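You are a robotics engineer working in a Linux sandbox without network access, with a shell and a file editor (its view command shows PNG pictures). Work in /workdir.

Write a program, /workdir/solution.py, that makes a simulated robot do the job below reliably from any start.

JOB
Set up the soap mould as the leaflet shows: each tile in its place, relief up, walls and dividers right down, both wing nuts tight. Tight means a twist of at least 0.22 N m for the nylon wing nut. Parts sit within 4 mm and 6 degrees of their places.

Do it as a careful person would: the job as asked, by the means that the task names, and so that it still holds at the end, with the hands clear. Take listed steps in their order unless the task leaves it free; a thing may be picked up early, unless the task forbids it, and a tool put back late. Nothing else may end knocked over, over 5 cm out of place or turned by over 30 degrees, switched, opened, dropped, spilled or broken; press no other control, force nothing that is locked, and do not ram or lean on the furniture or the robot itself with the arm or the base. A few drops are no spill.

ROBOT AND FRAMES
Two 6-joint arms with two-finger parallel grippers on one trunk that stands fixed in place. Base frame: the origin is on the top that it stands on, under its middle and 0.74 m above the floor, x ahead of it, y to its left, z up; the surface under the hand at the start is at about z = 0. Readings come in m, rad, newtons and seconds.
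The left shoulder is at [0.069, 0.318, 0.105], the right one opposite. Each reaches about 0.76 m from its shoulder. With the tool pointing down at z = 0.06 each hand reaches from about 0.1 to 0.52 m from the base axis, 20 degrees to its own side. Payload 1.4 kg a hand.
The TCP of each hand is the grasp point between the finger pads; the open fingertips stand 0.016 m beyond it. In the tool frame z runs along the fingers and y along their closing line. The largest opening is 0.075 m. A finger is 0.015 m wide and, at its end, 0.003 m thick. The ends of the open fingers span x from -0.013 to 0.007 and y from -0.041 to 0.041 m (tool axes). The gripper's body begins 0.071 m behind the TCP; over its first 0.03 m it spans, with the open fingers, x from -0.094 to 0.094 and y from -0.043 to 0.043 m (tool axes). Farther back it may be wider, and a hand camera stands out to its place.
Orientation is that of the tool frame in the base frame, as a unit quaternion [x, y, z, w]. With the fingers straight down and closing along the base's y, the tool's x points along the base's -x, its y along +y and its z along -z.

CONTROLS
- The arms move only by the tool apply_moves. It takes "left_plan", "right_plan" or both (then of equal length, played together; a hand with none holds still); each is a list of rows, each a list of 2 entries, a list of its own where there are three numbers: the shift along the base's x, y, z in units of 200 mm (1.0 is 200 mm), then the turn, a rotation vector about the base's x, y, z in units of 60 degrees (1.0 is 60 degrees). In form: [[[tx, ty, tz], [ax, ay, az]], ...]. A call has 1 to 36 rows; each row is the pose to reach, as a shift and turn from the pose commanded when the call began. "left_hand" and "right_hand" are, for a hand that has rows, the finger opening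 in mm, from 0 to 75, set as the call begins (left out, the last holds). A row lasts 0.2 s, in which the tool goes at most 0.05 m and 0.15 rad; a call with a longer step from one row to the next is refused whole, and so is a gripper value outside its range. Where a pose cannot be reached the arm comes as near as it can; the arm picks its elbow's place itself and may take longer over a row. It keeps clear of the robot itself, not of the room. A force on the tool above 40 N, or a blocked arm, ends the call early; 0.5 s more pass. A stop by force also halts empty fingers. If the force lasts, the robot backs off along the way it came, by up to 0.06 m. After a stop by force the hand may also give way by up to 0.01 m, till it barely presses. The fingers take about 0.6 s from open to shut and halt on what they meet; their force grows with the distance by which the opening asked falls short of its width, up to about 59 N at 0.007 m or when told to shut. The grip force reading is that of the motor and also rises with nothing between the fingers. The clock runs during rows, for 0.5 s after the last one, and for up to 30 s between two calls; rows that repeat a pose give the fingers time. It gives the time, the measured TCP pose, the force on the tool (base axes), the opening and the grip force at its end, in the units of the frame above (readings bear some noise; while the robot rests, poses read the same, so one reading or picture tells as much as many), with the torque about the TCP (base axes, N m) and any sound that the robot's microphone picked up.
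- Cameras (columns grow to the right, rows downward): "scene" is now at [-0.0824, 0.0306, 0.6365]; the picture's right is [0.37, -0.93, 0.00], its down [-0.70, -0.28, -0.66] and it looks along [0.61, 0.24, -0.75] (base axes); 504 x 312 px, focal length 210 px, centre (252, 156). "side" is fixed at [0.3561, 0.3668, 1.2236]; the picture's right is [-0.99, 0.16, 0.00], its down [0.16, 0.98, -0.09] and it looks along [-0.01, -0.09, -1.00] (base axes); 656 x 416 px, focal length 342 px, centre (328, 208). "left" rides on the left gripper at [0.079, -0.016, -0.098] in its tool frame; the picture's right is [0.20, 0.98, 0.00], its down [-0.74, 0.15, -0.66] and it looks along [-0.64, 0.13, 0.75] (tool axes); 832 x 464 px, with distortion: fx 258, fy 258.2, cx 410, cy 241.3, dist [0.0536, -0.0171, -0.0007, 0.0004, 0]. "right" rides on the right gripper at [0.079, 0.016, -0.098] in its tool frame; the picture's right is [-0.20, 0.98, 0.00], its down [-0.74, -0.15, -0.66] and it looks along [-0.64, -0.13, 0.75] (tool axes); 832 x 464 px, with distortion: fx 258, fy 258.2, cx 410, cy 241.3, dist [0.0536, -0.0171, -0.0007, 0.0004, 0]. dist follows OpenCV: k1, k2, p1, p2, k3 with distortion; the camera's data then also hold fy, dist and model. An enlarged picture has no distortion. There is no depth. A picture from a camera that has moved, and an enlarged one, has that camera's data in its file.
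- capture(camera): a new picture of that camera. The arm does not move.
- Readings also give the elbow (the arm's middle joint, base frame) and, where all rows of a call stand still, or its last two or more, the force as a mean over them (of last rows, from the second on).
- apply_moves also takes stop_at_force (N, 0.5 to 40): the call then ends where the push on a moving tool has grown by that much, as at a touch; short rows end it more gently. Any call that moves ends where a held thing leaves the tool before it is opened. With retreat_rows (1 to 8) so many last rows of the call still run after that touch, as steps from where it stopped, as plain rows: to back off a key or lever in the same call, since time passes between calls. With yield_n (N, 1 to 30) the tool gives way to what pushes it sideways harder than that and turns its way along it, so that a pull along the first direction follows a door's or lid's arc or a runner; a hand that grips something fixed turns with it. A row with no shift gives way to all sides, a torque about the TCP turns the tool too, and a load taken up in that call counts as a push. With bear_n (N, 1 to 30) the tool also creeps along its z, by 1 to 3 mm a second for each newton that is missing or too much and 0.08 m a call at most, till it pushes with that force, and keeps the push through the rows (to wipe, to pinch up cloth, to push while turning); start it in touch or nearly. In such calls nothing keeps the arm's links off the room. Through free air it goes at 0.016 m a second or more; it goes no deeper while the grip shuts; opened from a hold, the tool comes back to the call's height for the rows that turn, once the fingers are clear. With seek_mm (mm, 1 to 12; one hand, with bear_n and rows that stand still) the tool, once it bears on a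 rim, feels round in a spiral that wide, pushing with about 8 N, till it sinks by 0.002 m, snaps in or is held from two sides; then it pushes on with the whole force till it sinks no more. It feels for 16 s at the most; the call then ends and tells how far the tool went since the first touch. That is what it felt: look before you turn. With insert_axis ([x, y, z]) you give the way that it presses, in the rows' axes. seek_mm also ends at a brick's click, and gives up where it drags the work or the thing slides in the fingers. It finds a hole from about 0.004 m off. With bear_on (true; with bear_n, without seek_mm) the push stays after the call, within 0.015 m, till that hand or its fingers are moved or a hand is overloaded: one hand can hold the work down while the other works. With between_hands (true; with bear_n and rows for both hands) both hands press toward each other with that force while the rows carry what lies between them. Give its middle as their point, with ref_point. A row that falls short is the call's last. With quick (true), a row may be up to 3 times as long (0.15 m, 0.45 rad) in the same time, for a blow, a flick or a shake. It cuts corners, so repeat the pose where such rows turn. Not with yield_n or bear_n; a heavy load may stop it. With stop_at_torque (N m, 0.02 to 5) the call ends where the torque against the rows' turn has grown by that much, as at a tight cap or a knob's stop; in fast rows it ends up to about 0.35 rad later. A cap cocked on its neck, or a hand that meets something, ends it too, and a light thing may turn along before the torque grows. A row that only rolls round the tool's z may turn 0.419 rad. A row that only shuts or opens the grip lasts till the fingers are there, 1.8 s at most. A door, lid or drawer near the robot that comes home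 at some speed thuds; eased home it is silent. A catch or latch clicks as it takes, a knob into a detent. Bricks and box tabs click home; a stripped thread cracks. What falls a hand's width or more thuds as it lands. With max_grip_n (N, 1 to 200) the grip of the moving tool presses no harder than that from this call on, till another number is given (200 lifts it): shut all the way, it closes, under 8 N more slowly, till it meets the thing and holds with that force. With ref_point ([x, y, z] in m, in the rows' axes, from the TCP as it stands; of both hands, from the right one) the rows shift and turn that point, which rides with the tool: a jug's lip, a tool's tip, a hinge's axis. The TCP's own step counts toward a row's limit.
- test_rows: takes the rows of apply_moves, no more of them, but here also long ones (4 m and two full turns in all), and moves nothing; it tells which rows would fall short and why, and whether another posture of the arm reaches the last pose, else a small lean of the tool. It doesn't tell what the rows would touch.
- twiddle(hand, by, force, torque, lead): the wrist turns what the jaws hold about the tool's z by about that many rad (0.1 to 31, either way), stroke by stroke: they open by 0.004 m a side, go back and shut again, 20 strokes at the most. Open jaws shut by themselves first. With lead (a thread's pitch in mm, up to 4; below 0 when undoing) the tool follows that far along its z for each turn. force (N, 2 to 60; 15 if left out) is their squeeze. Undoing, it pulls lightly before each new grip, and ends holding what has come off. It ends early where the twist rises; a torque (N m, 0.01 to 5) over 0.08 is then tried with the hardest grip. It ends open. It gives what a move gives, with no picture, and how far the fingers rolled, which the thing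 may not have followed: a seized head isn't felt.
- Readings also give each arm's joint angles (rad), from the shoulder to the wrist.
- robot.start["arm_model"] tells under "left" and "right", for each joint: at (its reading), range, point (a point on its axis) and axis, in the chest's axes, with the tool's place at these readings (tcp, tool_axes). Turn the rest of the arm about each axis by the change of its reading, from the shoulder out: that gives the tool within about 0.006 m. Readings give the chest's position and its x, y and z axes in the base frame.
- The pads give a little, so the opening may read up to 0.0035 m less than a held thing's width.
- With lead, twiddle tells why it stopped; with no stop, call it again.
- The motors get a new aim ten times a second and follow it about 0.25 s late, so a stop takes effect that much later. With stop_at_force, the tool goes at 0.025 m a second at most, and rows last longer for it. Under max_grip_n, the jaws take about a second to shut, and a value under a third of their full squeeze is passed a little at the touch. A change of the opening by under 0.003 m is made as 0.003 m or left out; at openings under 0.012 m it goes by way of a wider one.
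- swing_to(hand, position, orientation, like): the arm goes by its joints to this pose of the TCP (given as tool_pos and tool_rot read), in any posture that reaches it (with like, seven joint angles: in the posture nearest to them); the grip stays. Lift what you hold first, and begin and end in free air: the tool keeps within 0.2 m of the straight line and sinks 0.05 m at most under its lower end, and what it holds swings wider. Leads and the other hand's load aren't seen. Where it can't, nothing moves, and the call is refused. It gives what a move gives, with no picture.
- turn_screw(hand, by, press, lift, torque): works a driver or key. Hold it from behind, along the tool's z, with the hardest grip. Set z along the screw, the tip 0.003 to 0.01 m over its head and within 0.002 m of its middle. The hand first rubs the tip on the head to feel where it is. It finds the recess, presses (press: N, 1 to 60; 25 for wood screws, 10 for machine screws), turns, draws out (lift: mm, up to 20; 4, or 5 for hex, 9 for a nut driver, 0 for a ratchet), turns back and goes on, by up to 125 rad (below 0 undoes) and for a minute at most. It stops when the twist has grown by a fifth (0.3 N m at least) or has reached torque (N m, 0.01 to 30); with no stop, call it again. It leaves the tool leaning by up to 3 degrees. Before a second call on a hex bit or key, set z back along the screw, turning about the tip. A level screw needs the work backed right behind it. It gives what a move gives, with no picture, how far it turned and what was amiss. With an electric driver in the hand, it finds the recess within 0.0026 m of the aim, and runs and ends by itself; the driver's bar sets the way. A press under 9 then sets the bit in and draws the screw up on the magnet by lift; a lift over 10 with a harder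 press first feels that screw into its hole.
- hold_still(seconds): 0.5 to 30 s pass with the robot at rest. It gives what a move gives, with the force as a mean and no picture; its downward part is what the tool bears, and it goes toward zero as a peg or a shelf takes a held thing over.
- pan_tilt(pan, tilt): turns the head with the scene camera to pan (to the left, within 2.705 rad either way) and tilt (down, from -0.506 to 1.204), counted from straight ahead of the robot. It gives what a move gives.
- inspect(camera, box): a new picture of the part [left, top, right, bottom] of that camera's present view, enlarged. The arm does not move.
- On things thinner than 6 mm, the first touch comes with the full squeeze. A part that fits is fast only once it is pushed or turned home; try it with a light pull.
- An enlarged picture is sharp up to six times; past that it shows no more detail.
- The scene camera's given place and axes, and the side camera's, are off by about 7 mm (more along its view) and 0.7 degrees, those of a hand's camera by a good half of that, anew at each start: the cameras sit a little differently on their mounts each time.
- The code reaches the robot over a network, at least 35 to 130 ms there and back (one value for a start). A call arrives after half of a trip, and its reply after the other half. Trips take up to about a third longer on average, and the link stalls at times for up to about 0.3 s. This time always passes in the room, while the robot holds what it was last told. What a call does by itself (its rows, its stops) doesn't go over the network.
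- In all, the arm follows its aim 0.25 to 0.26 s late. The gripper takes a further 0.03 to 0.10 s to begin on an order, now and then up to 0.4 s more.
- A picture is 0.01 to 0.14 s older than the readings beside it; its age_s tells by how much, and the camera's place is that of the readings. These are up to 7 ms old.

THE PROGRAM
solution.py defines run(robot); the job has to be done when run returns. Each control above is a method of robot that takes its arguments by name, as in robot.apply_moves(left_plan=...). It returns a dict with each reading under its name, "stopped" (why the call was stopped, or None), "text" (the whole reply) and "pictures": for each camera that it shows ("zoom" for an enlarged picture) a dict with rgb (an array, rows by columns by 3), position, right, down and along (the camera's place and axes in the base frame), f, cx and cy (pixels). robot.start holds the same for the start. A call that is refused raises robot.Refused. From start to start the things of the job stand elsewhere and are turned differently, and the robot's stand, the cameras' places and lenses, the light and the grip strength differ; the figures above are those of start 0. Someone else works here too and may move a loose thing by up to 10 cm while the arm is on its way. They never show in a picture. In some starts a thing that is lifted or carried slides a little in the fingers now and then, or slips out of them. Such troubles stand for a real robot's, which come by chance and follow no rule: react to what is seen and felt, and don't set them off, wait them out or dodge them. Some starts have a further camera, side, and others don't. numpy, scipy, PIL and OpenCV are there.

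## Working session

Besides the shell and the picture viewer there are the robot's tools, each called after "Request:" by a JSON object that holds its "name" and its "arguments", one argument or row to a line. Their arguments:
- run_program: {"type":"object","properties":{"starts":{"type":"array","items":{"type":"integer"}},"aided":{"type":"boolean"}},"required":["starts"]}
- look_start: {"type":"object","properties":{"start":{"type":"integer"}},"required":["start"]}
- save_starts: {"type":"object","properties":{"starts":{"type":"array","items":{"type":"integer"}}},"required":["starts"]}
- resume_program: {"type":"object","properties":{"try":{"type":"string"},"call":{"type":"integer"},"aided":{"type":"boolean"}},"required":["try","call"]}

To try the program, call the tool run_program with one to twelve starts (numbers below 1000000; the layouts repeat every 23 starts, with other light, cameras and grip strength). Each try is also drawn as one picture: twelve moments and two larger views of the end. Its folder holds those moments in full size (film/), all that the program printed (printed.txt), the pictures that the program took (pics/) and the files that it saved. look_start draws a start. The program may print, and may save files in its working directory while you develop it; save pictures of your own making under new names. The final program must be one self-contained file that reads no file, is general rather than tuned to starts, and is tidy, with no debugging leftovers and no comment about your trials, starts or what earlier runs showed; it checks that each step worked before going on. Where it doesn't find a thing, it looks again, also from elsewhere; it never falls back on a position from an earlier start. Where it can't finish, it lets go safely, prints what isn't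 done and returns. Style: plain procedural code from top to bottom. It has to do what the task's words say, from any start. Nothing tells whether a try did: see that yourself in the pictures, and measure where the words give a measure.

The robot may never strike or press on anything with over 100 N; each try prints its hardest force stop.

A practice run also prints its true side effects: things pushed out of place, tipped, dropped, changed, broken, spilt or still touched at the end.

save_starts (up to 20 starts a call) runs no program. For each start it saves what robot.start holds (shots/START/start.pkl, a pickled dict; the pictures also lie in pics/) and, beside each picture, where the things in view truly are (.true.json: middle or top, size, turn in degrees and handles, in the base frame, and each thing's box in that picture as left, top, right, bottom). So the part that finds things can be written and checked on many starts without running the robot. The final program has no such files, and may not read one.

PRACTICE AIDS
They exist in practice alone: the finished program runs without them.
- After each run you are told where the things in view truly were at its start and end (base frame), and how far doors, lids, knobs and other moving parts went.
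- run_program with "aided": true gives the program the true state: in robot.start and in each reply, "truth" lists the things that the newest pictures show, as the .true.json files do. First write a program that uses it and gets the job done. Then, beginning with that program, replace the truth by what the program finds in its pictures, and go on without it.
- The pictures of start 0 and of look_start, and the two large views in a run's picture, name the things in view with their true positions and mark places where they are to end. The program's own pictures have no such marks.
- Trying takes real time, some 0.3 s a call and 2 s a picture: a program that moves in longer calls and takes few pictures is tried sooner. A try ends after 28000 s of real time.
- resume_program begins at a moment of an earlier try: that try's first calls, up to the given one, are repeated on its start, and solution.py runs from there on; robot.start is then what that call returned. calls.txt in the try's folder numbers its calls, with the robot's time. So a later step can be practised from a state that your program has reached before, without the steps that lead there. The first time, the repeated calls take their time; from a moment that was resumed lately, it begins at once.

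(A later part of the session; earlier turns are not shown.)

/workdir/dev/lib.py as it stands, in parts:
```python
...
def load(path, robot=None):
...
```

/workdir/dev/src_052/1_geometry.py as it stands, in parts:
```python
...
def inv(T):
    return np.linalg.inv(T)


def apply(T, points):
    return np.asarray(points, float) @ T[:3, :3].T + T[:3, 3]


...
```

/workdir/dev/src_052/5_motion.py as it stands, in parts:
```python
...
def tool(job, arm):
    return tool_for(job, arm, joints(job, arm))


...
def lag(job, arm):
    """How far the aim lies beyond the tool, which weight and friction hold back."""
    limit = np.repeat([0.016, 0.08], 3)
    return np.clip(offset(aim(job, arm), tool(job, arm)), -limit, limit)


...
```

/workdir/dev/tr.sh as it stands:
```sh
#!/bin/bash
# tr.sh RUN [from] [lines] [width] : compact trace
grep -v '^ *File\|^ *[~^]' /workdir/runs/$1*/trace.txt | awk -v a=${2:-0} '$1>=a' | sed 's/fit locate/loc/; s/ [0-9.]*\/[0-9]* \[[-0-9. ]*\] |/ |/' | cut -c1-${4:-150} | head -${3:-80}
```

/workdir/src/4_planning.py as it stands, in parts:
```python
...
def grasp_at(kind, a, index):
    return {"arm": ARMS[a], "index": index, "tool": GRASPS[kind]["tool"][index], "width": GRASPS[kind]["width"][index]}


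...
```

View /workdir/dev/a.png

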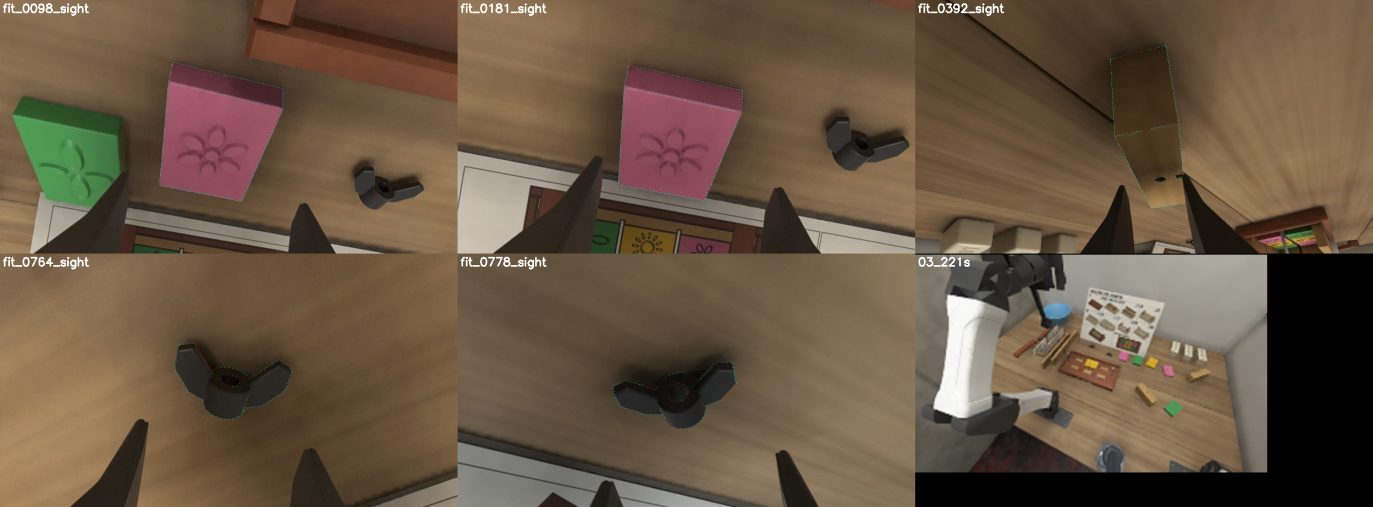

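```bash
cd /workdir; grep "flower 1" runs/054_start120/trace.txt | grep -v marks | cut -c1-170 | head -20; python - <<'E'
exec(open('/workdir/dev/lib.py').read())
print(grasp_at('flower',0,15)['tool'], apply(grasp_at('flower',0,15)['tool'],[0,0,.016])*1e3, apply(grasp_at('flower',0,17)['tool'],[0,0,.016])*1e3)
for s in (103,190):
    job=load(f'runs/054_start120/state_{s:04d}.pkl'); print(job['now']['left_opening'],job['now']['left_wrist_torque'],job['now']['left_force'],tool(job,'left')[:3,3]*1e3,job['poses']['flower 1'][:3,3]*1e3, apply(job['poses']['base'],[[.1228,0,0.094]])*1e3)
    T=tool(job,'left'); print('camera',(T@job['mount']['left'])[:3,3]*1e3,'stud in tool',apply(inv(T)@job['poses']['base'],[[.1228,0,0.094]])*1e3)
for run,s in (('053_start112',161),('053_start109',560)):
    job=load(f'runs/{run}/state_{s:04d}.pkl'); T=tool(job,'left'); print(run,job['now']['left_opening'],job['now']['left_wrist_torque'],job['now']['left_force'],T[:3],lag(job,'left')*1e3,'stud in tool',apply(inv(T)@job['poses']['base'],[[k*.1228,0,0.094] for k in (-1,1)])*1e3)
E
```

```text
27 survey 4 views leaf 1:0.97[301 -192 0] sun 1:0.94[532 -60 0] flower 1:0.94[481 87 0] leaf 2:0.96[516 19 0] sun 2:0.94[402 13 0] flower 2:0.94[509 -148 0] wall 1:0.94[4
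96 plan_move flower 1 left g15 seat cost 2.8 [310 308 17]
98 fit sight x1 left 0.93/206 [0. 0. 0.7 -0.1 0.1 0. ] | flower 1 0.98/206 [-0.4 -0.1 0. 0. 0. 0. ]
116 survey 2 views flower 1:0.95[512 99 0]
116 best_guess flower 1 head 7 0.98 [512 99 0] up[0. 0. 100.] yaw -179 1s
120 best_guess flower 1 left 7 0.98 [511 99 0] up[0. 0. 100.] yaw -179 2s
179 plan_move flower 1 left g17 seat cost 5.3 [310 308 17]
181 fit sight x1 left 0.94/205 [0. 0. 0.4 0. 0.1 0. ] | flower 1 0.99/205 [0.2 0. 0. 0. 0. 0. ]
203 survey 2 views flower 1:0.95[512 99 0]
203 best_guess flower 1 head 7 0.98 [512 99 0] up[0. 0. 100.] yaw -179 1s
207 best_guess flower 1 left 8 0.97 [512 98 0] up[-1. 0. 100.] yaw -179 2s
225 plan_move flower 1 left g21 seat cost 5.8 [367 164 17]
227 fit sight x1 left 0.93/208 [0. 0. 0.9 -0.1 0.1 0. ] | flower 1 0.97/208 [-0.5 -0.1 0. 0. 0. 0.1]
237 fit locate x1 left 0.90/1761 [1. 0. 0.3 0. 0.1 -0.2] | flower 1 0.87/238 [-2.2 -0.4 0.1 0. -0.3 0. ]
247 fit locate x1 left 0.92/1797 [0.4 0.4 -0.6 -0.2 0.1 -0.1] | flower 1 0.90/218 [0.4 0.1 0. 0.2 0.4 0.5]
[[ 0.94 -0.   -0.34  0.  ]
 [ 0.   -1.    0.    0.  ]
 [-0.34 -0.   -0.94  0.02]
 [ 0.    0.    0.    1.  ]] [-0.94  0.    6.84] [17.06  0.    6.84]
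0.0651 [0.22, 0.02, 0.06] [-4.3, 0.8, 6.0] [475.19  84.    28.99] [479.16  84.94  -0.01] [[335.04 359.29  93.96]]
camera [368.89  72.7   91.9 ] stud in tool [[ 111.33  273.6  -111.36]]
0.0577 [0.23, 0.1, 0.09] [-2.2, -0.5, 8.4] [488.82  94.61  29.57] [510.65  97.65  -0.01] [[335.41 359.03  93.9 ]]
camera [382.69  81.44  92.4 ] stud in tool [[ 117.09  265.5  -115.7 ]]
053_start112 0.065 [0.04, 0.0, 0.04] [2.7, -4.7, 1.4] [[ 0.83  0.45  0.32  0.5 ]
 [ 0.43 -0.89  0.14 -0.04]
 [ 0.35  0.03 -0.94  0.03]] [ 0.99  0.19 -1.98 -2.62  8.12 -3.82] stud in tool [[-110.29  -96.52 -111.85]
 [   1.17 -312.54  -76.73]]
053_start109 0.0484 [0.01, -0.04, -0.01] [-2.6, -2.8, -1.0] [[-0.48 -0.86  0.16  0.4 ]
 [-0.81  0.51  0.28  0.7 ]
 [-0.33  0.   -0.95  0.02]] [  0.54   2.8    9.26  16.17 -11.71  -6.55] stud in tool [[ 555.23 -222.17 -267.18]
 [ 345.95 -116.21 -194.44]]
```

```bash
cd /workdir; n=$(grep "plan_move wall" runs/054_start116/trace.txt | head -1 | cut -d' ' -f1); dev/tr.sh 054_start116 $n 200 120 | awk '$1<=329' | grep -v "sight\|====\|set_jaws"; echo; n=$(grep "plan_move wall" runs/054_start118/trace.txt | head -1 | cut -d' ' -f1); dev/tr.sh 054_start118 $n 200 120 | awk '$1<=323' | grep -v "sight\|===="
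```

```text
217 loc x1 right | flower 2 0.96/169 [0.1 0.2 0.1 0.1 0.2 0. ]
217 misfit flower [0.3 0.3] [0.1 0.2 0.1 0.1 0.2 0. ]
217 plan_move wall 1 left g123 seat cost 1.0 [288 36 17]
222 line_up [-0.1 -1.1 -2.2 0.1 0.8 0.3] F[0 0 0] lag[0 0 -2]
223 reach [-0.4 0.2 0.1 0.1 -0.4 0.1] F[1 0 2] lag[0 0 -2] q[1.3 2.9 18.4 10.3 16. 1. ]
224 misfit wall [263.8 -17.6] [7.1 232.3 -17.7 0.1 0. 12.9]
225 misfit wall [264.5 5.9] [4.4 232.7 3.1 0.3 1.2 13.1]
229 loc x4 left | wall 1 0.59/326 [-0.8 0.2 0.9 -0.2 -0.3 0.1]
229 misfit wall [3.1 33.7] [2.2 0.7 31.8 -0.2 -0.8 -0.6]
232 line_up [0.5 -0.1 0.2 0.2 0.1 0.1] F[0 -1 -2] lag[-1 0 -3]
235 lower [0.6 -0.9 0.1 -0.2 -0.1 0.1] z 57.9 F[2 0 5] lag[-2 2 -6]
238 loc x1 left | wall 1 0.89/222 [0.1 -0.2 -0.2 0.2 0. 0. ]
238 misfit wall [2.2 -1.5] [1.2 -1.1 -2.1 -0.5 -0.2 0.3]
244 lower [0.7 -0.5 1.3 -0.7 0.1 0.3] z 57.9 F[2 -3 4] lag[-1 7 -4]
247 loc x1 left | wall 1 0.90/226 [-0.2 0.1 -0.1 -0.1 -0.3 0. ]
252 lower [-0.2 -0.8 0.9 -0.8 0.4 -0.2] z 58.0 F[-1 -2 1] lag[1 9 -1]
255 loc x1 left | wall 1 0.87/223 [-0.1 0. -0.1 0. -0.1 0. ]
255 push_outward None
261 loc x1 left | wall 1 0.89/258 [-0.5 0.2 -0.1 0.3 0. 0. ]
261 misfit wall [0.5 0. ] [0.5 -0.2 -0.1 -0.3 0. 0. ]
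261 plan_move wall 2 left g10 seat cost 1.2 [260 -78 18]
266 line_up [0. 0.6 0.4 0.1 -0.3 -0.1] F[0 0 2] lag[0 1 -4]
267 reach [0.7 0.2 -0.5 0.3 0.4 0. ] F[2 0 1] lag[0 1 -4] q[3. 1.9 19.6 8.6 16.5 3.4]
268 misfit wall [342.7 -17.8] [-20.3 -300.4 -18. 0. 0.1 17.3]
269 misfit wall [343. 6.7] [-16.9 -300.8 3.8 -0.4 -1.2 17.3]
273 loc x2 left | wall 2 0.62/288 [0.1 -0.1 -1. 0.3 -0.1 0.1]
273 misfit wall [2.3 30.5] [1.6 -0.4 30.1 0. -0.2 -0.5]
275 line_up [-0.6 0.3 -0.2 0.1 0. -0.1] F[0 -2 1] lag[2 1 -2]
277 lower [1.3 0.3 0.8 0.1 -0.3 0. ] z 56.3 F[-1 1 2] lag[0 0 -6]
280 loc x1 left | wall 2 0.93/188 [-0.2 -0.1 0. 0.1 -0.2 0. ]
280 misfit wall [1.6 0. ] [-1.5 0.2 -1.3 -0.1 0.5 -0.2]
288 lower [-0.5 1.1 1.1 0.2 -0.1 -0.1] z 56.2 F[1 -1 6] lag[2 -9 -9]
291 loc x1 left | wall 2 0.93/191 [-0.1 -0.1 0. 0.1 -0.1 0. ]
291 push_outward None
297 loc x1 left | wall 2 0.95/308 [-0.4 -0.6 -0.7 -0.1 0.3 -0.1]
297 misfit wall [0.9 0. ] [-0.4 -0.6 -0.7 -0.1 0.3 -0.1]
297 plan_move block 2 right g1000 seat cost 1.2 [155 7 17]
302 line_up [0.8 0.2 -1. 0. 0. -0.1] F[1 0 0] lag[-2 -1 -4]
303 reach [0.3 -0.4 1. 0. 0. -0.3] F[0 0 1] lag[-2 -1 -4] q[-4.8 0.8 20.6 9.5 17.4 13.5]
309 loc x1 right | block 2 0.90/236 [-0.3 -0.1 -0.5 0.1 -0.1 -0.2]
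309 misfit block [3.8 93.5] [-3.1 -0.7 93.1 0.3 0.5 -0.6]
310 line_up [-0.2 0. -2.2 -0.4 0.2 -0.1] F[1 2 1] lag[-2 0 3]
311 lower [-0.4 -0.6 0.1 -0.4 0.1 0.1] z 129.5 F[0 2 -1] lag[-2 1 3]
311 wall_faces [-51.7 51.7]
311 misfit block [1. 70.5] [0.3 0.9 70.1 0.5 0. 0.1]
312 lower [-0.9 -0.6 5.3 -0.1 -0.1 0.1] z 108.7 F[2 3 5] lag[-1 1 -2]
314 loc x1 right | block 2 0.72/256 [0.5 0.2 -0.1 -0.2 0.3 0. ]
314 wall_faces [-51.5 51.8]
314 misfit block [0.9 49.5] [0.9 0.1 49.3 0.3 -0.1 0.1]
317 line_up [-0.1 -0.2 -0.1 0.2 0. 0.2] F[0 1 0] lag[-1 0 2]
319 lower [-0.3 -0.2 6.1 0.5 -0.2 0.2] z 109.1 F[1 1 6] lag[-1 0 -8]
321 loc x1 right | block 2 0.76/253 [0.1 0.1 -0.1 -0.1 0.1 0. ]
321 wall_faces [-51.5 51.8]
321 misfit block [1.1 50.3] [0.9 0.2 49.9 -0.4 -0.1 0.3]
325 line_up [-0.2 -0.4 -0.5 0.1 0. 0. ] F[2 1 0] lag[-1 0 -3]
326 lower [-0.6 -0.3 6. 0.3 -0.1 0.1] z 109.4 F[1 3 7] lag[0 0 -9]
328 loc x1 right | block 2 0.75/249 [0. 0.1 0. 0. 0. 0. ]
328 wall_faces [-51.5 51.8]
328 misfit block [1. 50.1] [0.9 0.1 49.8 -0.3 -0.1 0.1]
328 wall_faces [-51.5 51.8]
328 !!!! a wall stands too far in for the end block

275 loc x1 left | flower 2 0.85/355 [0.8 -0.4 0.4 0.1 0. 0.2]
275 misfit flower [1.1 0.5] [0.8 -0.4 0.4 0.1 0. 0.2]
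275 plan_move wall 1 left g123 seat cost 1.0 [272 219 17]
278 line_up [0.2 0.7 -1.6 0.2 -0.1 0.2] F[0 0 1] lag[-2 1 -5]
279 reach [-1.3 0.5 -0.5 -0.2 0.4 0.2] F[1 0 1] lag[-1 0 -5] q[-5.1 3.5 17.5 10.3 15.7 -4.2]
280 set_jaws left 0.0 -> 13.4 57.8 at [326.6 462.2 40.3] F[1 -1 2] lag[-1 0 -5]
280 misfit wall [268. -17.4] [45. 244.1 -17.6 0.1 -0.1 8.3]
281 misfit wall [267.6 6.5] [43.6 243.2 5. -0.4 0.6 8.4]
285 loc x4 left | base 0.96/505 [-2.4 -1. 0. 0. 0. 0.1] | wall 1 0.54/330 [-0.8 0.3 0.5 0. -0.6 0.3]
285 misfit wall [7.2 36.1] [5.7 2.9 33.2 -0.2 -1.2 -0.6]
289 line_up [-0.3 -0.2 -0.6 0.2 0.3 0.1] F[2 0 -1] lag[-2 -1 -1]
290 lower [-2.2 0.2 5. -0.2 0.4 0.1] z 61.6 F[1 0 7] lag[0 -1 -6]
293 loc x2 left | wall 1 0.77/291 [0.4 0.3 0. -0.4 0.7 -0.1]
293 misfit wall [3.1 5. ] [-3. -0.3 2.3 0.1 1.1 0.2]
294 scrub z 60.7 F[0 1 4] lag[-1 -1 -6]
295 lower [-1.6 -0.4 4. -0.3 0.3 0. ] z 60.6 F[0 -1 8] lag[0 -1 -10]
298 loc x2 left | wall 1 0.71/289 [0.3 0.2 -0.1 -0.2 0.7 -0.1]
298 misfit wall [2.4 5.2] [-2.3 -0.2 2.6 0. 1.1 0.1]
300 line_up [-0.1 -0.1 -1.3 -0.1 0.6 0.1] F[1 -1 1] lag[-2 -1 0]
302 lower [-2.3 0. 4.7 -0.2 0.4 0.1] z 61.3 F[3 0 8] lag[1 0 -9]
305 loc x2 left | wall 1 0.65/289 [0.4 0. -0.1 0. 0.7 0. ]
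305 misfit wall [2.9 5.4] [-2.9 -0.4 2.9 -0.3 1. 0.1]
313 lower [-0.5 -0.7 1.3 -0.4 -0.2 -0.4] z 61.8 F[1 0 6] lag[0 5 -6]
316 loc x4 left | wall 1 0.59/331 [0.4 -0.2 0. 0.2 0.4 0. ]
316 push_outward None
318 set_jaws left 32.0 -> 31.4 0.0 at [267. 221.7 62.1] F[-1 1 -1] lag[1 2 1]
322 loc x2 left | wall 1 0.66/376 [1.5 -1.8 1. -0.5 -0.2 -0.6]
322 misfit wall [3.6 1.6] [-1.5 1.8 1. 0.5 0.2 -0.6]
322 !!!! the wall is not right down in its place
```

```bash
cd /workdir; wc -l src/*; cat dev/build.sh; ls runs | tail -20
```

```text
   158 src/1_geometry.py
   181 src/2_shapes.py
   250 src/3_vision.py
   481 src/4_planning.py
   185 src/5_motion.py
   371 src/6_looking.py
   126 src/7_calibration.py
   136 src/7z_fallen.py
   301 src/8_handling.py
   144 src/9_nuts.py
   203 src/9z_job.py
  2536 total
#!/bin/bash
# build.sh [final | "STATE.pkl STATE.pkl ..." [extra.py]]
cd /workdir
if [ "$1" = final ]; then cat src/[0-9]*.py > solution.py
else (cat src/[0-9]*.py; echo "RESUME = '$1'.split()"; cat dev/trace.py $2) > solution.py; fi
python -c "import ast;ast.parse(open('/workdir/solution.py').read())" && wc -l solution.py
051_start107
051_start108
052_start102
052_start103
052_start105
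052_start106
052_start107
052_start108
053_start109
053_start110
053_start112
053_start113
053_start114
053_start129
054_start115
054_start116
054_start117
054_start118
054_start119
054_start120
```

```bash
cd /workdir; cat src/1_geometry.py src/2_shapes.py
```

```text
"""Sets up the soap mould: tiles, side walls, end blocks, dividers, cleats and wing nuts, in the leaflet's order.

Parts are found by fitting their edges to the camera pictures. Part sizes are written in mm, all else is in m and rad.
"""
import cv2
import numpy as np
from scipy.optimize import least_squares
from scipy.spatial import ConvexHull
from scipy.spatial.transform import Rotation


# ---------------------------------------------------------------- poses

def rot(vector):
    return Rotation.from_rotvec(np.array(vector, float)).as_matrix()


def rotvec(R):
    return Rotation.from_matrix(np.array(R)).as_rotvec()


def about(axis, angle):
    angle, i, j = np.asarray(angle, float), (axis + 1) % 3, (axis + 2) % 3
    R = np.zeros(angle.shape + (3, 3))
    R[..., axis, axis] = 1
    R[..., i, i] = R[..., j, j] = np.cos(angle)
    R[..., j, i], R[..., i, j] = np.sin(angle), -np.sin(angle)
    return R


def rx(angle):
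    return about(0, angle)


def ry(angle):
    return about(1, angle)


def rz(angle):
    return about(2, angle)


def pose(R=np.eye(3), p=(0, 0, 0)):
    p = np.asarray(p, float)
    T = np.zeros(np.broadcast_shapes(R.shape[:-2], p.shape[:-1]) + (4, 4))
    T[..., :3, :3], T[..., :3, 3], T[..., 3, 3] = R, p, 1
    return T


def shift(x, y, z):
    return pose(p=(x, y, z))


def inv(T):
    return np.linalg.inv(T)


def apply(T, points):
    return np.asarray(points, float) @ T[:3, :3].T + T[:3, 3]


def nudged(T, d):
    return pose(rot(d[3:]) @ T[:3, :3], T[:3, 3] + d[:3])


def offset(A, B):
    """The shift and turn that take pose B to pose A."""
    return np.r_[A[:3, 3] - B[:3, 3], rotvec(A[:3, :3] @ B[:3, :3].T)]


def turned(T, R, centre):
    return pose(R, centre - R @ centre) @ T


def heading(T):
    return np.arctan2(T[1, 0], T[0, 0])


def norm(v):
    return np.linalg.norm(v, axis=-1)


def best_of(tries):
    """The first (merit, thing) pair of the highest merit."""
    return max(tries, key=lambda pair: pair[0])


# ---------------------------------------------------------------- the arms

SIDE = {"left": 1.0, "right": -1.0}
ARMS = list(SIDE)
DOWN = np.diag([-1.0, 1.0, -1.0])
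Q_LOW = np.array([-2.583, -1.536, 0.035, -1.536, 0.035, -2.059])
Q_HIGH = np.array([3.019, 2.059, 3.054, 1.536, 3.107, 2.059])
Q_REST = np.array([-0.2, -0.6, 1.4, 0.9, np.pi / 2, 0.0])
SHOULDER, UPPER, FORE, FORE_BEND, WRIST = 0.1048, 0.264, np.hypot(0.245, 0.06), np.arctan2(0.06, 0.245), 0.074
TCP_FROM_WRIST = np.array([0.044, 0.0, 0.1662])


def other_arm(arm):
    return ARMS[1 - ARMS.index(arm)]


def arm_foot(arm):
    return np.array([0.06, 0.3 * SIDE[arm], 0.0])


def forward(arm, q):
    """Tool poses for joint angles (the last axis of q)."""
    q, s = np.moveaxis(np.asarray(q, float), -1, 0), -SIDE[arm]
    a1, a2, a3 = q[1], q[1] + q[2] - FORE_BEND, q[1] + q[2] + q[3]
    r = 0.02 + UPPER * np.sin(a1) + FORE * np.sin(a2) + WRIST * np.sin(a3)
    z = SHOULDER + UPPER * np.cos(a1) + FORE * np.cos(a2) + WRIST * np.cos(a3)
    R = rz(s * q[0]) @ ry(a3 - np.pi) @ rx(-s * (q[4] - np.pi / 2)) @ rz(-s * q[5]) @ DOWN
    return pose(R, arm_foot(arm) + np.stack([r * np.cos(q[0]), s * r * np.sin(q[0]), z], -1) + R @ TCP_FROM_WRIST)


def links(arm, q):
    """The frames of the upper arm, the forearm and the wrist, each at the link's inner end with z along it."""
    upper = pose(rz(-SIDE[arm] * q[..., 0]), arm_foot(arm)) @ pose(ry(q[..., 1]), (0.02, 0, SHOULDER))
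    fore = upper @ pose(ry(q[..., 2] - FORE_BEND), (0, 0, UPPER))
    return upper, fore, fore @ pose(ry(q[..., 3] + FORE_BEND), (0, 0, FORE))


def inverse(arm, T):
    """Elbow-up joint angles for tool poses, and how far (rad) each stays inside the arm's reach."""
    s = -SIDE[arm]
    wrist = T[..., :3, 3] - T[..., :3, :3] @ TCP_FROM_WRIST - arm_foot(arm)
    yaw = np.arctan2(wrist[..., 1], wrist[..., 0])
    M = rz(-yaw) @ T[..., :3, :3] @ DOWN
    a3 = np.pi + np.arctan2(M[..., 0, 2], M[..., 2, 2])
    r = np.hypot(wrist[..., 0], wrist[..., 1]) - 0.02 - WRIST * np.sin(a3)
    z = wrist[..., 2] - SHOULDER - WRIST * np.cos(a3)
    cosine = (r * r + z * z - UPPER ** 2 - FORE ** 2) / (2 * UPPER * FORE)
    bend = np.arccos(np.clip(cosine, -1, 0.99))
    a1 = np.arctan2(r, z) - np.arctan2(FORE * np.sin(bend), UPPER + FORE * np.cos(bend))
    q = np.stack([s * yaw, a1, bend + FORE_BEND, a3 - a1 - bend - FORE_BEND,
                  np.pi / 2 + s * np.arcsin(np.clip(M[..., 1, 2], -1, 1)), -s * np.arctan2(M[..., 1, 0], M[..., 1, 1])], -1)
    return q, np.minimum((0.97 - cosine) * 1.5, (r - 0.06) * 5)


def sag(q):
    """How far the joints give under the arm's own weight."""
    none = 0 * q[..., 0]
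    return 0.008 * np.stack([none, np.sin(q[..., 1]), none, np.sin(q[..., 1:4].sum(-1)), np.cos(q[..., 4]), none], -1)


def joints_for(job, arm, T):
    """The joint readings that truly bring the tool to the poses T, and their least margin to a limit."""
    q, margin = inverse(arm, inv(job["stand"][arm]) @ T)
    q = q - sag(q) - job["joint_error"][arm]
    return q, np.minimum(margin, np.minimum(q - Q_LOW, Q_HIGH - q).min(-1))


def tool_for(job, arm, q):
    q = q + job["joint_error"][arm]
    return job["stand"][arm] @ forward(arm, q + sag(q))


# ---------------------------------------------------------------- shapes, made of convex solids

COLOURS = {"table": (150, 126, 95), "red": (150, 86, 66), "pine": (200, 163, 106), "white": (225, 228, 228),
           "pink": (228, 125, 175), "yellow": (235, 188, 45), "green": (62, 155, 80), "steel": (165, 168, 172),
           "hole": (42, 30, 22), "black": (68, 67, 69), "room": (150, 150, 150), "unknown": (128, 128, 128)}
MATERIALS = list(COLOURS)
ALBEDO = np.array(list(COLOURS.values()), float)


def cuboid(x0, x1, y0, y1, z0, z1):
    return [(x, y, z) for x in (x0, x1) for y in (y0, y1) for z in (z0, z1)]


def bevelled(x0, x1, y0, y1, z0, z1):
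    (x0, x1), (y0, y1) = sorted((x0, x1)), sorted((y0, y1))
    return cuboid(x0, x1, y0, y1, z0, z1 - 3) + cuboid(x0 + 1.5, x1 - 1.5, y0 + 1.5, y1 - 1.5, z1, z1)[::2]


def ring(x, z, radius, n=12):
    return [(x + radius * np.cos(a), radius * np.sin(a), z) for a in np.arange(n) * 2 * np.pi / n]


def bore(top, radius):
    return "hole", ring(0, top - 1, radius) + ring(0, top + 0.05, radius)


def shape(solids):
    """Packs (material, corners in mm) pairs into planes for ray casting, boxes and points along the edges."""
    planes, points, tangents = [], [], []
    for _, corners in solids:
        corners = np.array(corners, float) / 1000
        faces = ConvexHull(corners).equations
        faces = faces[np.unique(np.round(faces, 5) + 0.0, axis=0, return_index=True)[1]]
        on = (np.abs(corners @ faces[:, :3].T + faces[:, 3]) < 2e-6).astype(int)
        for i, j in zip(*np.nonzero(np.triu(on @ on.T >= 2, 1))):
            n = max(int(norm(corners[j] - corners[i]) / 0.001), 1)
            points.append(corners[i] + (np.arange(n)[:, None] + 0.5) / n * (corners[j] - corners[i]))
            tangents.append(np.tile((corners[j] - corners[i]) / n, (n, 1)))
        planes.append(faces)
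    boxes = np.array([[np.min(corners, 0), np.max(corners, 0)] for _, corners in solids]) / 1000
    return {"planes": planes, "material": [MATERIALS.index(m) for m, _ in solids], "points": np.vstack(points),
            "tangents": np.vstack(tangents), "boxes": boxes, "box": np.array([boxes[:, 0].min(0), boxes[:, 1].max(0)])}


FLOOR, CLEAT_TOP, STUD_TOP, STUD_X, GROOVE_X = 18, 82, 94, 122.8, 36.5


def base_solids():
    solids = [("red", cuboid(-152, 152, -78, 78, 6, FLOOR)), ("unknown", cuboid(-152, 152, -78, 78, 0, 6))]
    for k in (-1, 1):
        x = k * STUD_X
        solids += [("red", bevelled(-152, 152, k * 78, k * 66.3, FLOOR, FLOOR + 9)),
                   ("red", bevelled(k * 152, k * 140.6, -66.3, 66.3, FLOOR, FLOOR + 9)),
                   ("steel", ring(x, 79, 3) + ring(x, STUD_TOP - 1, 3) + ring(x, STUD_TOP, 2)),
                   ("unknown", ring(x, FLOOR, 3, 6) + ring(x, 79, 3, 6))]
        solids += [("pine", bevelled(x - 22, x + 22, k * 16.5, k * 36.5, FLOOR, FLOOR + 6)) for x in (-73, 0, 73)]
    return solids


def between_grooves(half_length, half_groove):
    a, b = GROOVE_X - half_groove, GROOVE_X + half_groove
    return [(-half_length, -b), (-a, a), (b, half_length)]


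def finger_solids(k):
    def section(z, back, thickness):
        return [(x, k * y, z) for x in (back, 7.5) for y in (0.3, thickness + 0.3)]
    return [section(16, -5, 2.8) + section(-12.7, -27.6, 7.8), section(-12.7, -27.6, 7.8) + section(-60, -48, 27.6)]


WING = [(6.5, 1.6), (13.2, 4.2), (19, 12.2), (19, 19.2), (14.3, 21), (6, 11.1)]
SHAPES = {
    "base": shape(base_solids()),
    "rack": shape([("pine", cuboid(x - 8, x + 8, a, b, 0, top)) for x in (-105, -35, 35, 105)
                   for a, b, top in ((-36, -26.6, 20.5), (-21.4, 21.4, 20.5), (26.6, 36, 20.5), (-36, 36, 5))]
                  + [("pine", cuboid(-105, 105, -10, 10, 0, 5))]),
    "leaf": shape([("green", cuboid(-33.5, 33.5, -23.5, 23.5, 0, 12.3))]),
    "sun": shape([("yellow", cuboid(-33.5, 33.5, -23.5, 23.5, 0, 12.3))]),
    "flower": shape([("pink", cuboid(-33.5, 33.5, -23.5, 23.5, 0, 12.3))]),
    "wall": shape([("pine", cuboid(-140, 140, -2, 7, 0, 50))]
                  + [("pine", cuboid(a, b, -7, -2, 0, 50)) for a, b in between_grooves(140, 2.9)]
                  + [("hole", cuboid(x - 2.9, x + 2.9, -6.7, -2, 0.5, 49.5)) for x in (-GROOVE_X, GROOVE_X)]),
    "block": shape([("pine", cuboid(-10, 15, -51, 51, 0, 50)), bore(50, 3.75), ("hole", cuboid(-14.7, -10, -2.9, 2.9, 0.5, 49.5))]
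                   + [("pine", cuboid(-15, -10, k * 2.9, k * 51, 0, 50)) for k in (-1, 1)]),
    "long divider": shape([("white", cuboid(-111.5, 111.5, -2, 2, 0, 25))]
                          + [("white", cuboid(a, b, -2, 2, 25, 50)) for a, b in between_grooves(111.5, 2.7)]),
    "short divider": shape([("white", cuboid(-55.5, 55.5, -2, 2, 25, 50))]
                           + [("white", cuboid(k * 2.7, k * 55.5, -2, 2, 0, 25)) for k in (-1, 1)]),
    "cleat": shape([("red", cuboid(-15, 15, -78, 78, 10, 24)), bore(24, 3.85)]
                   + [("red", cuboid(-15, 15, k * 68, k * 78, 0, 10)) for k in (-1, 1)]),
    "nut": shape([("black", ring(0, 0, 7.5, 16) + ring(0, 10.8, 7.5, 16)), bore(10.8, 3.5)]
                 + [("black", [(k * x, y, z) for x, z in WING for y in (-1.8, 1.8)]) for k in (-1, 1)]),
}
TILES, DIVIDERS = ("leaf", "sun", "flower"), ("long divider", "short divider")
FINGERS = {k: shape(list(zip(("black", "unknown"), finger_solids(k)))) for k in (-1, 1)}
FINGER_MASKS = {k: shape([("unknown", [(x + np.sign(x) * 1.2, y + k * (1 if abs(y) > 1 else -1), z + 1.2) for x, y, z in corners])
                          for corners in finger_solids(k)]) for k in (-1, 1)}
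HAND_MASK = shape([("unknown", cuboid(-82, 12, -68, 68, -110, -56)), ("unknown", cuboid(-88, 0, -45, 45, -270, -110)),
                   ("unknown", cuboid(60, 105, -38, 38, -125, -78)), ("unknown", cuboid(0, 65, -22, 22, -150, -105))])
LINK_MASK = shape([("unknown", cuboid(-58, 58, -48, 48, -45, 300))])
FOOT_MASK = shape([("unknown", cuboid(-58, 58, -48, 48, 0, 150)), ("unknown", cuboid(-48, 48, -112, 112, 0, 6))])
WRIST_MASK = shape([("unknown", cuboid(-92, 35, -36, 36, 35, 108))])


def place_on_base(x, y, z, yaw):
    return pose(rz(yaw), np.array([x, y, z]) / 1000)


# The leaflet's steps. Each lists (kind, pose on the base); the tile pattern looks the same from either long side.
# A nut is listed where it rests on its stud before the thread takes.
STEPS = [
    [(kind, place_on_base(k * x, k * 26.5, FLOOR, 0)) for k in (-1, 1) for x, kind in zip((-73, 0, 73), TILES)],
    [("wall", place_on_base(0, 59, FLOOR, 0)), ("wall", place_on_base(0, -59, FLOOR, np.pi))],
    [("block", place_on_base(STUD_X, 0, FLOOR, 0)), ("block", place_on_base(-STUD_X, 0, FLOOR, np.pi))],
    [("long divider", place_on_base(0, 0, FLOOR, 0))],
    [("short divider", place_on_base(k * GROOVE_X, 0, FLOOR, np.pi / 2)) for k in (-1, 1)],
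    [("cleat", place_on_base(k * STUD_X, 0, CLEAT_TOP - 24, 0)) for k in (-1, 1)],
    [("nut", place_on_base(k * STUD_X, 0, CLEAT_TOP + 6, 0)) for k in (-1, 1)],
]

# The heights over its seat at which a part meets an edge of the mould and may catch.
CATCHES = {**dict.fromkeys(TILES, (0.006,)), "wall": (0.013, 0.008), "block": (0.076, 0.05, 0.013), "long divider": (0.05, 0.013),
           "short divider": (0.05, 0.025, 0.013), "cleat": (0.026, 0.01), "nut": (0.006,)}
ENTRY = {kind: heights[0] for kind, heights in CATCHES.items()}


def middle(kind):
    return SHAPES[kind]["box"].mean(0)


def alike(kind):
    """The turns that leave a part looking the same."""
    half_turn = ry(np.pi) if kind == "wall" else rx(np.pi) if kind == "block" else rz(np.pi)
    return [np.eye(4), turned(np.eye(4), half_turn, middle(kind))]


def flipped(kind):
    """The half turn that leaves a part's outline as it is but brings its grooves, slots or relief to the other side."""
    return turned(np.eye(4), rz(np.pi) if kind in ("wall", "block") else rx(np.pi), middle(kind))


def resting(kind, R, x=0.0, y=0.0):
    """The pose of a part that is turned by R and lies on the bench with its middle over x, y."""
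    centre = R @ middle(kind)
    return pose(R, [x - centre[0], y - centre[1], -(SHAPES[kind]["points"] @ R[2]).min()])


def rest_turns(kind):
    """The ways in which a part can lie on the bench, the usual one first."""
    if kind == "nut":
        return [rx(np.pi / 2) @ rz(roll) for roll in (0.26, -0.26, 0)] + [np.eye(3)]
    over = {"wall": [rx(np.pi / 2), rx(-np.pi / 2)], "block": [ry(np.pi / 2), ry(-np.pi / 2)], "cleat": [ry(np.pi / 2), ry(np.pi)],
            "long divider": [rx(np.pi / 2)], "short divider": [rx(np.pi / 2)], "base": [], "rack": []}
    return [np.eye(3)] + over.get(kind, [rx(np.pi)])


def levelled(kind, T):
    """The nearest pose in which the part rests on the bench, and how far (m, at its ends) T is from that."""
    ups = np.array([(R @ turn[:3, :3])[2] for R in rest_turns(kind) for turn in alike(kind)])
    up = T[:3, :3] @ ups[np.argmax(ups @ T[2, :3])]
    flat = resting(kind, rot(np.cross(up, [0, 0, 1]) / np.sinc(np.arccos(min(up[2], 1)) / np.pi)) @ T[:3, :3], *apply(T, middle(kind))[:2])
    return flat, apart(kind, T, flat)


def lies_flat(kind, T):
    return kind == "nut" and abs(T[2, 2]) < 0.5 and T[2, 3] < 0.0125


def corners_of(box):
    return np.array(cuboid(*box.T.ravel()))


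def apart(kind, A, B):
    """The farthest that a corner of a part lies from where it would be in another pose."""
    corners = corners_of(SHAPES[kind]["box"])
    return norm(apply(A, corners) - apply(B, corners)).max()


def nearest_alike(kind, goal, T):
    return min((goal @ turn for turn in alike(kind)), key=lambda A: apart(kind, A, T))
```

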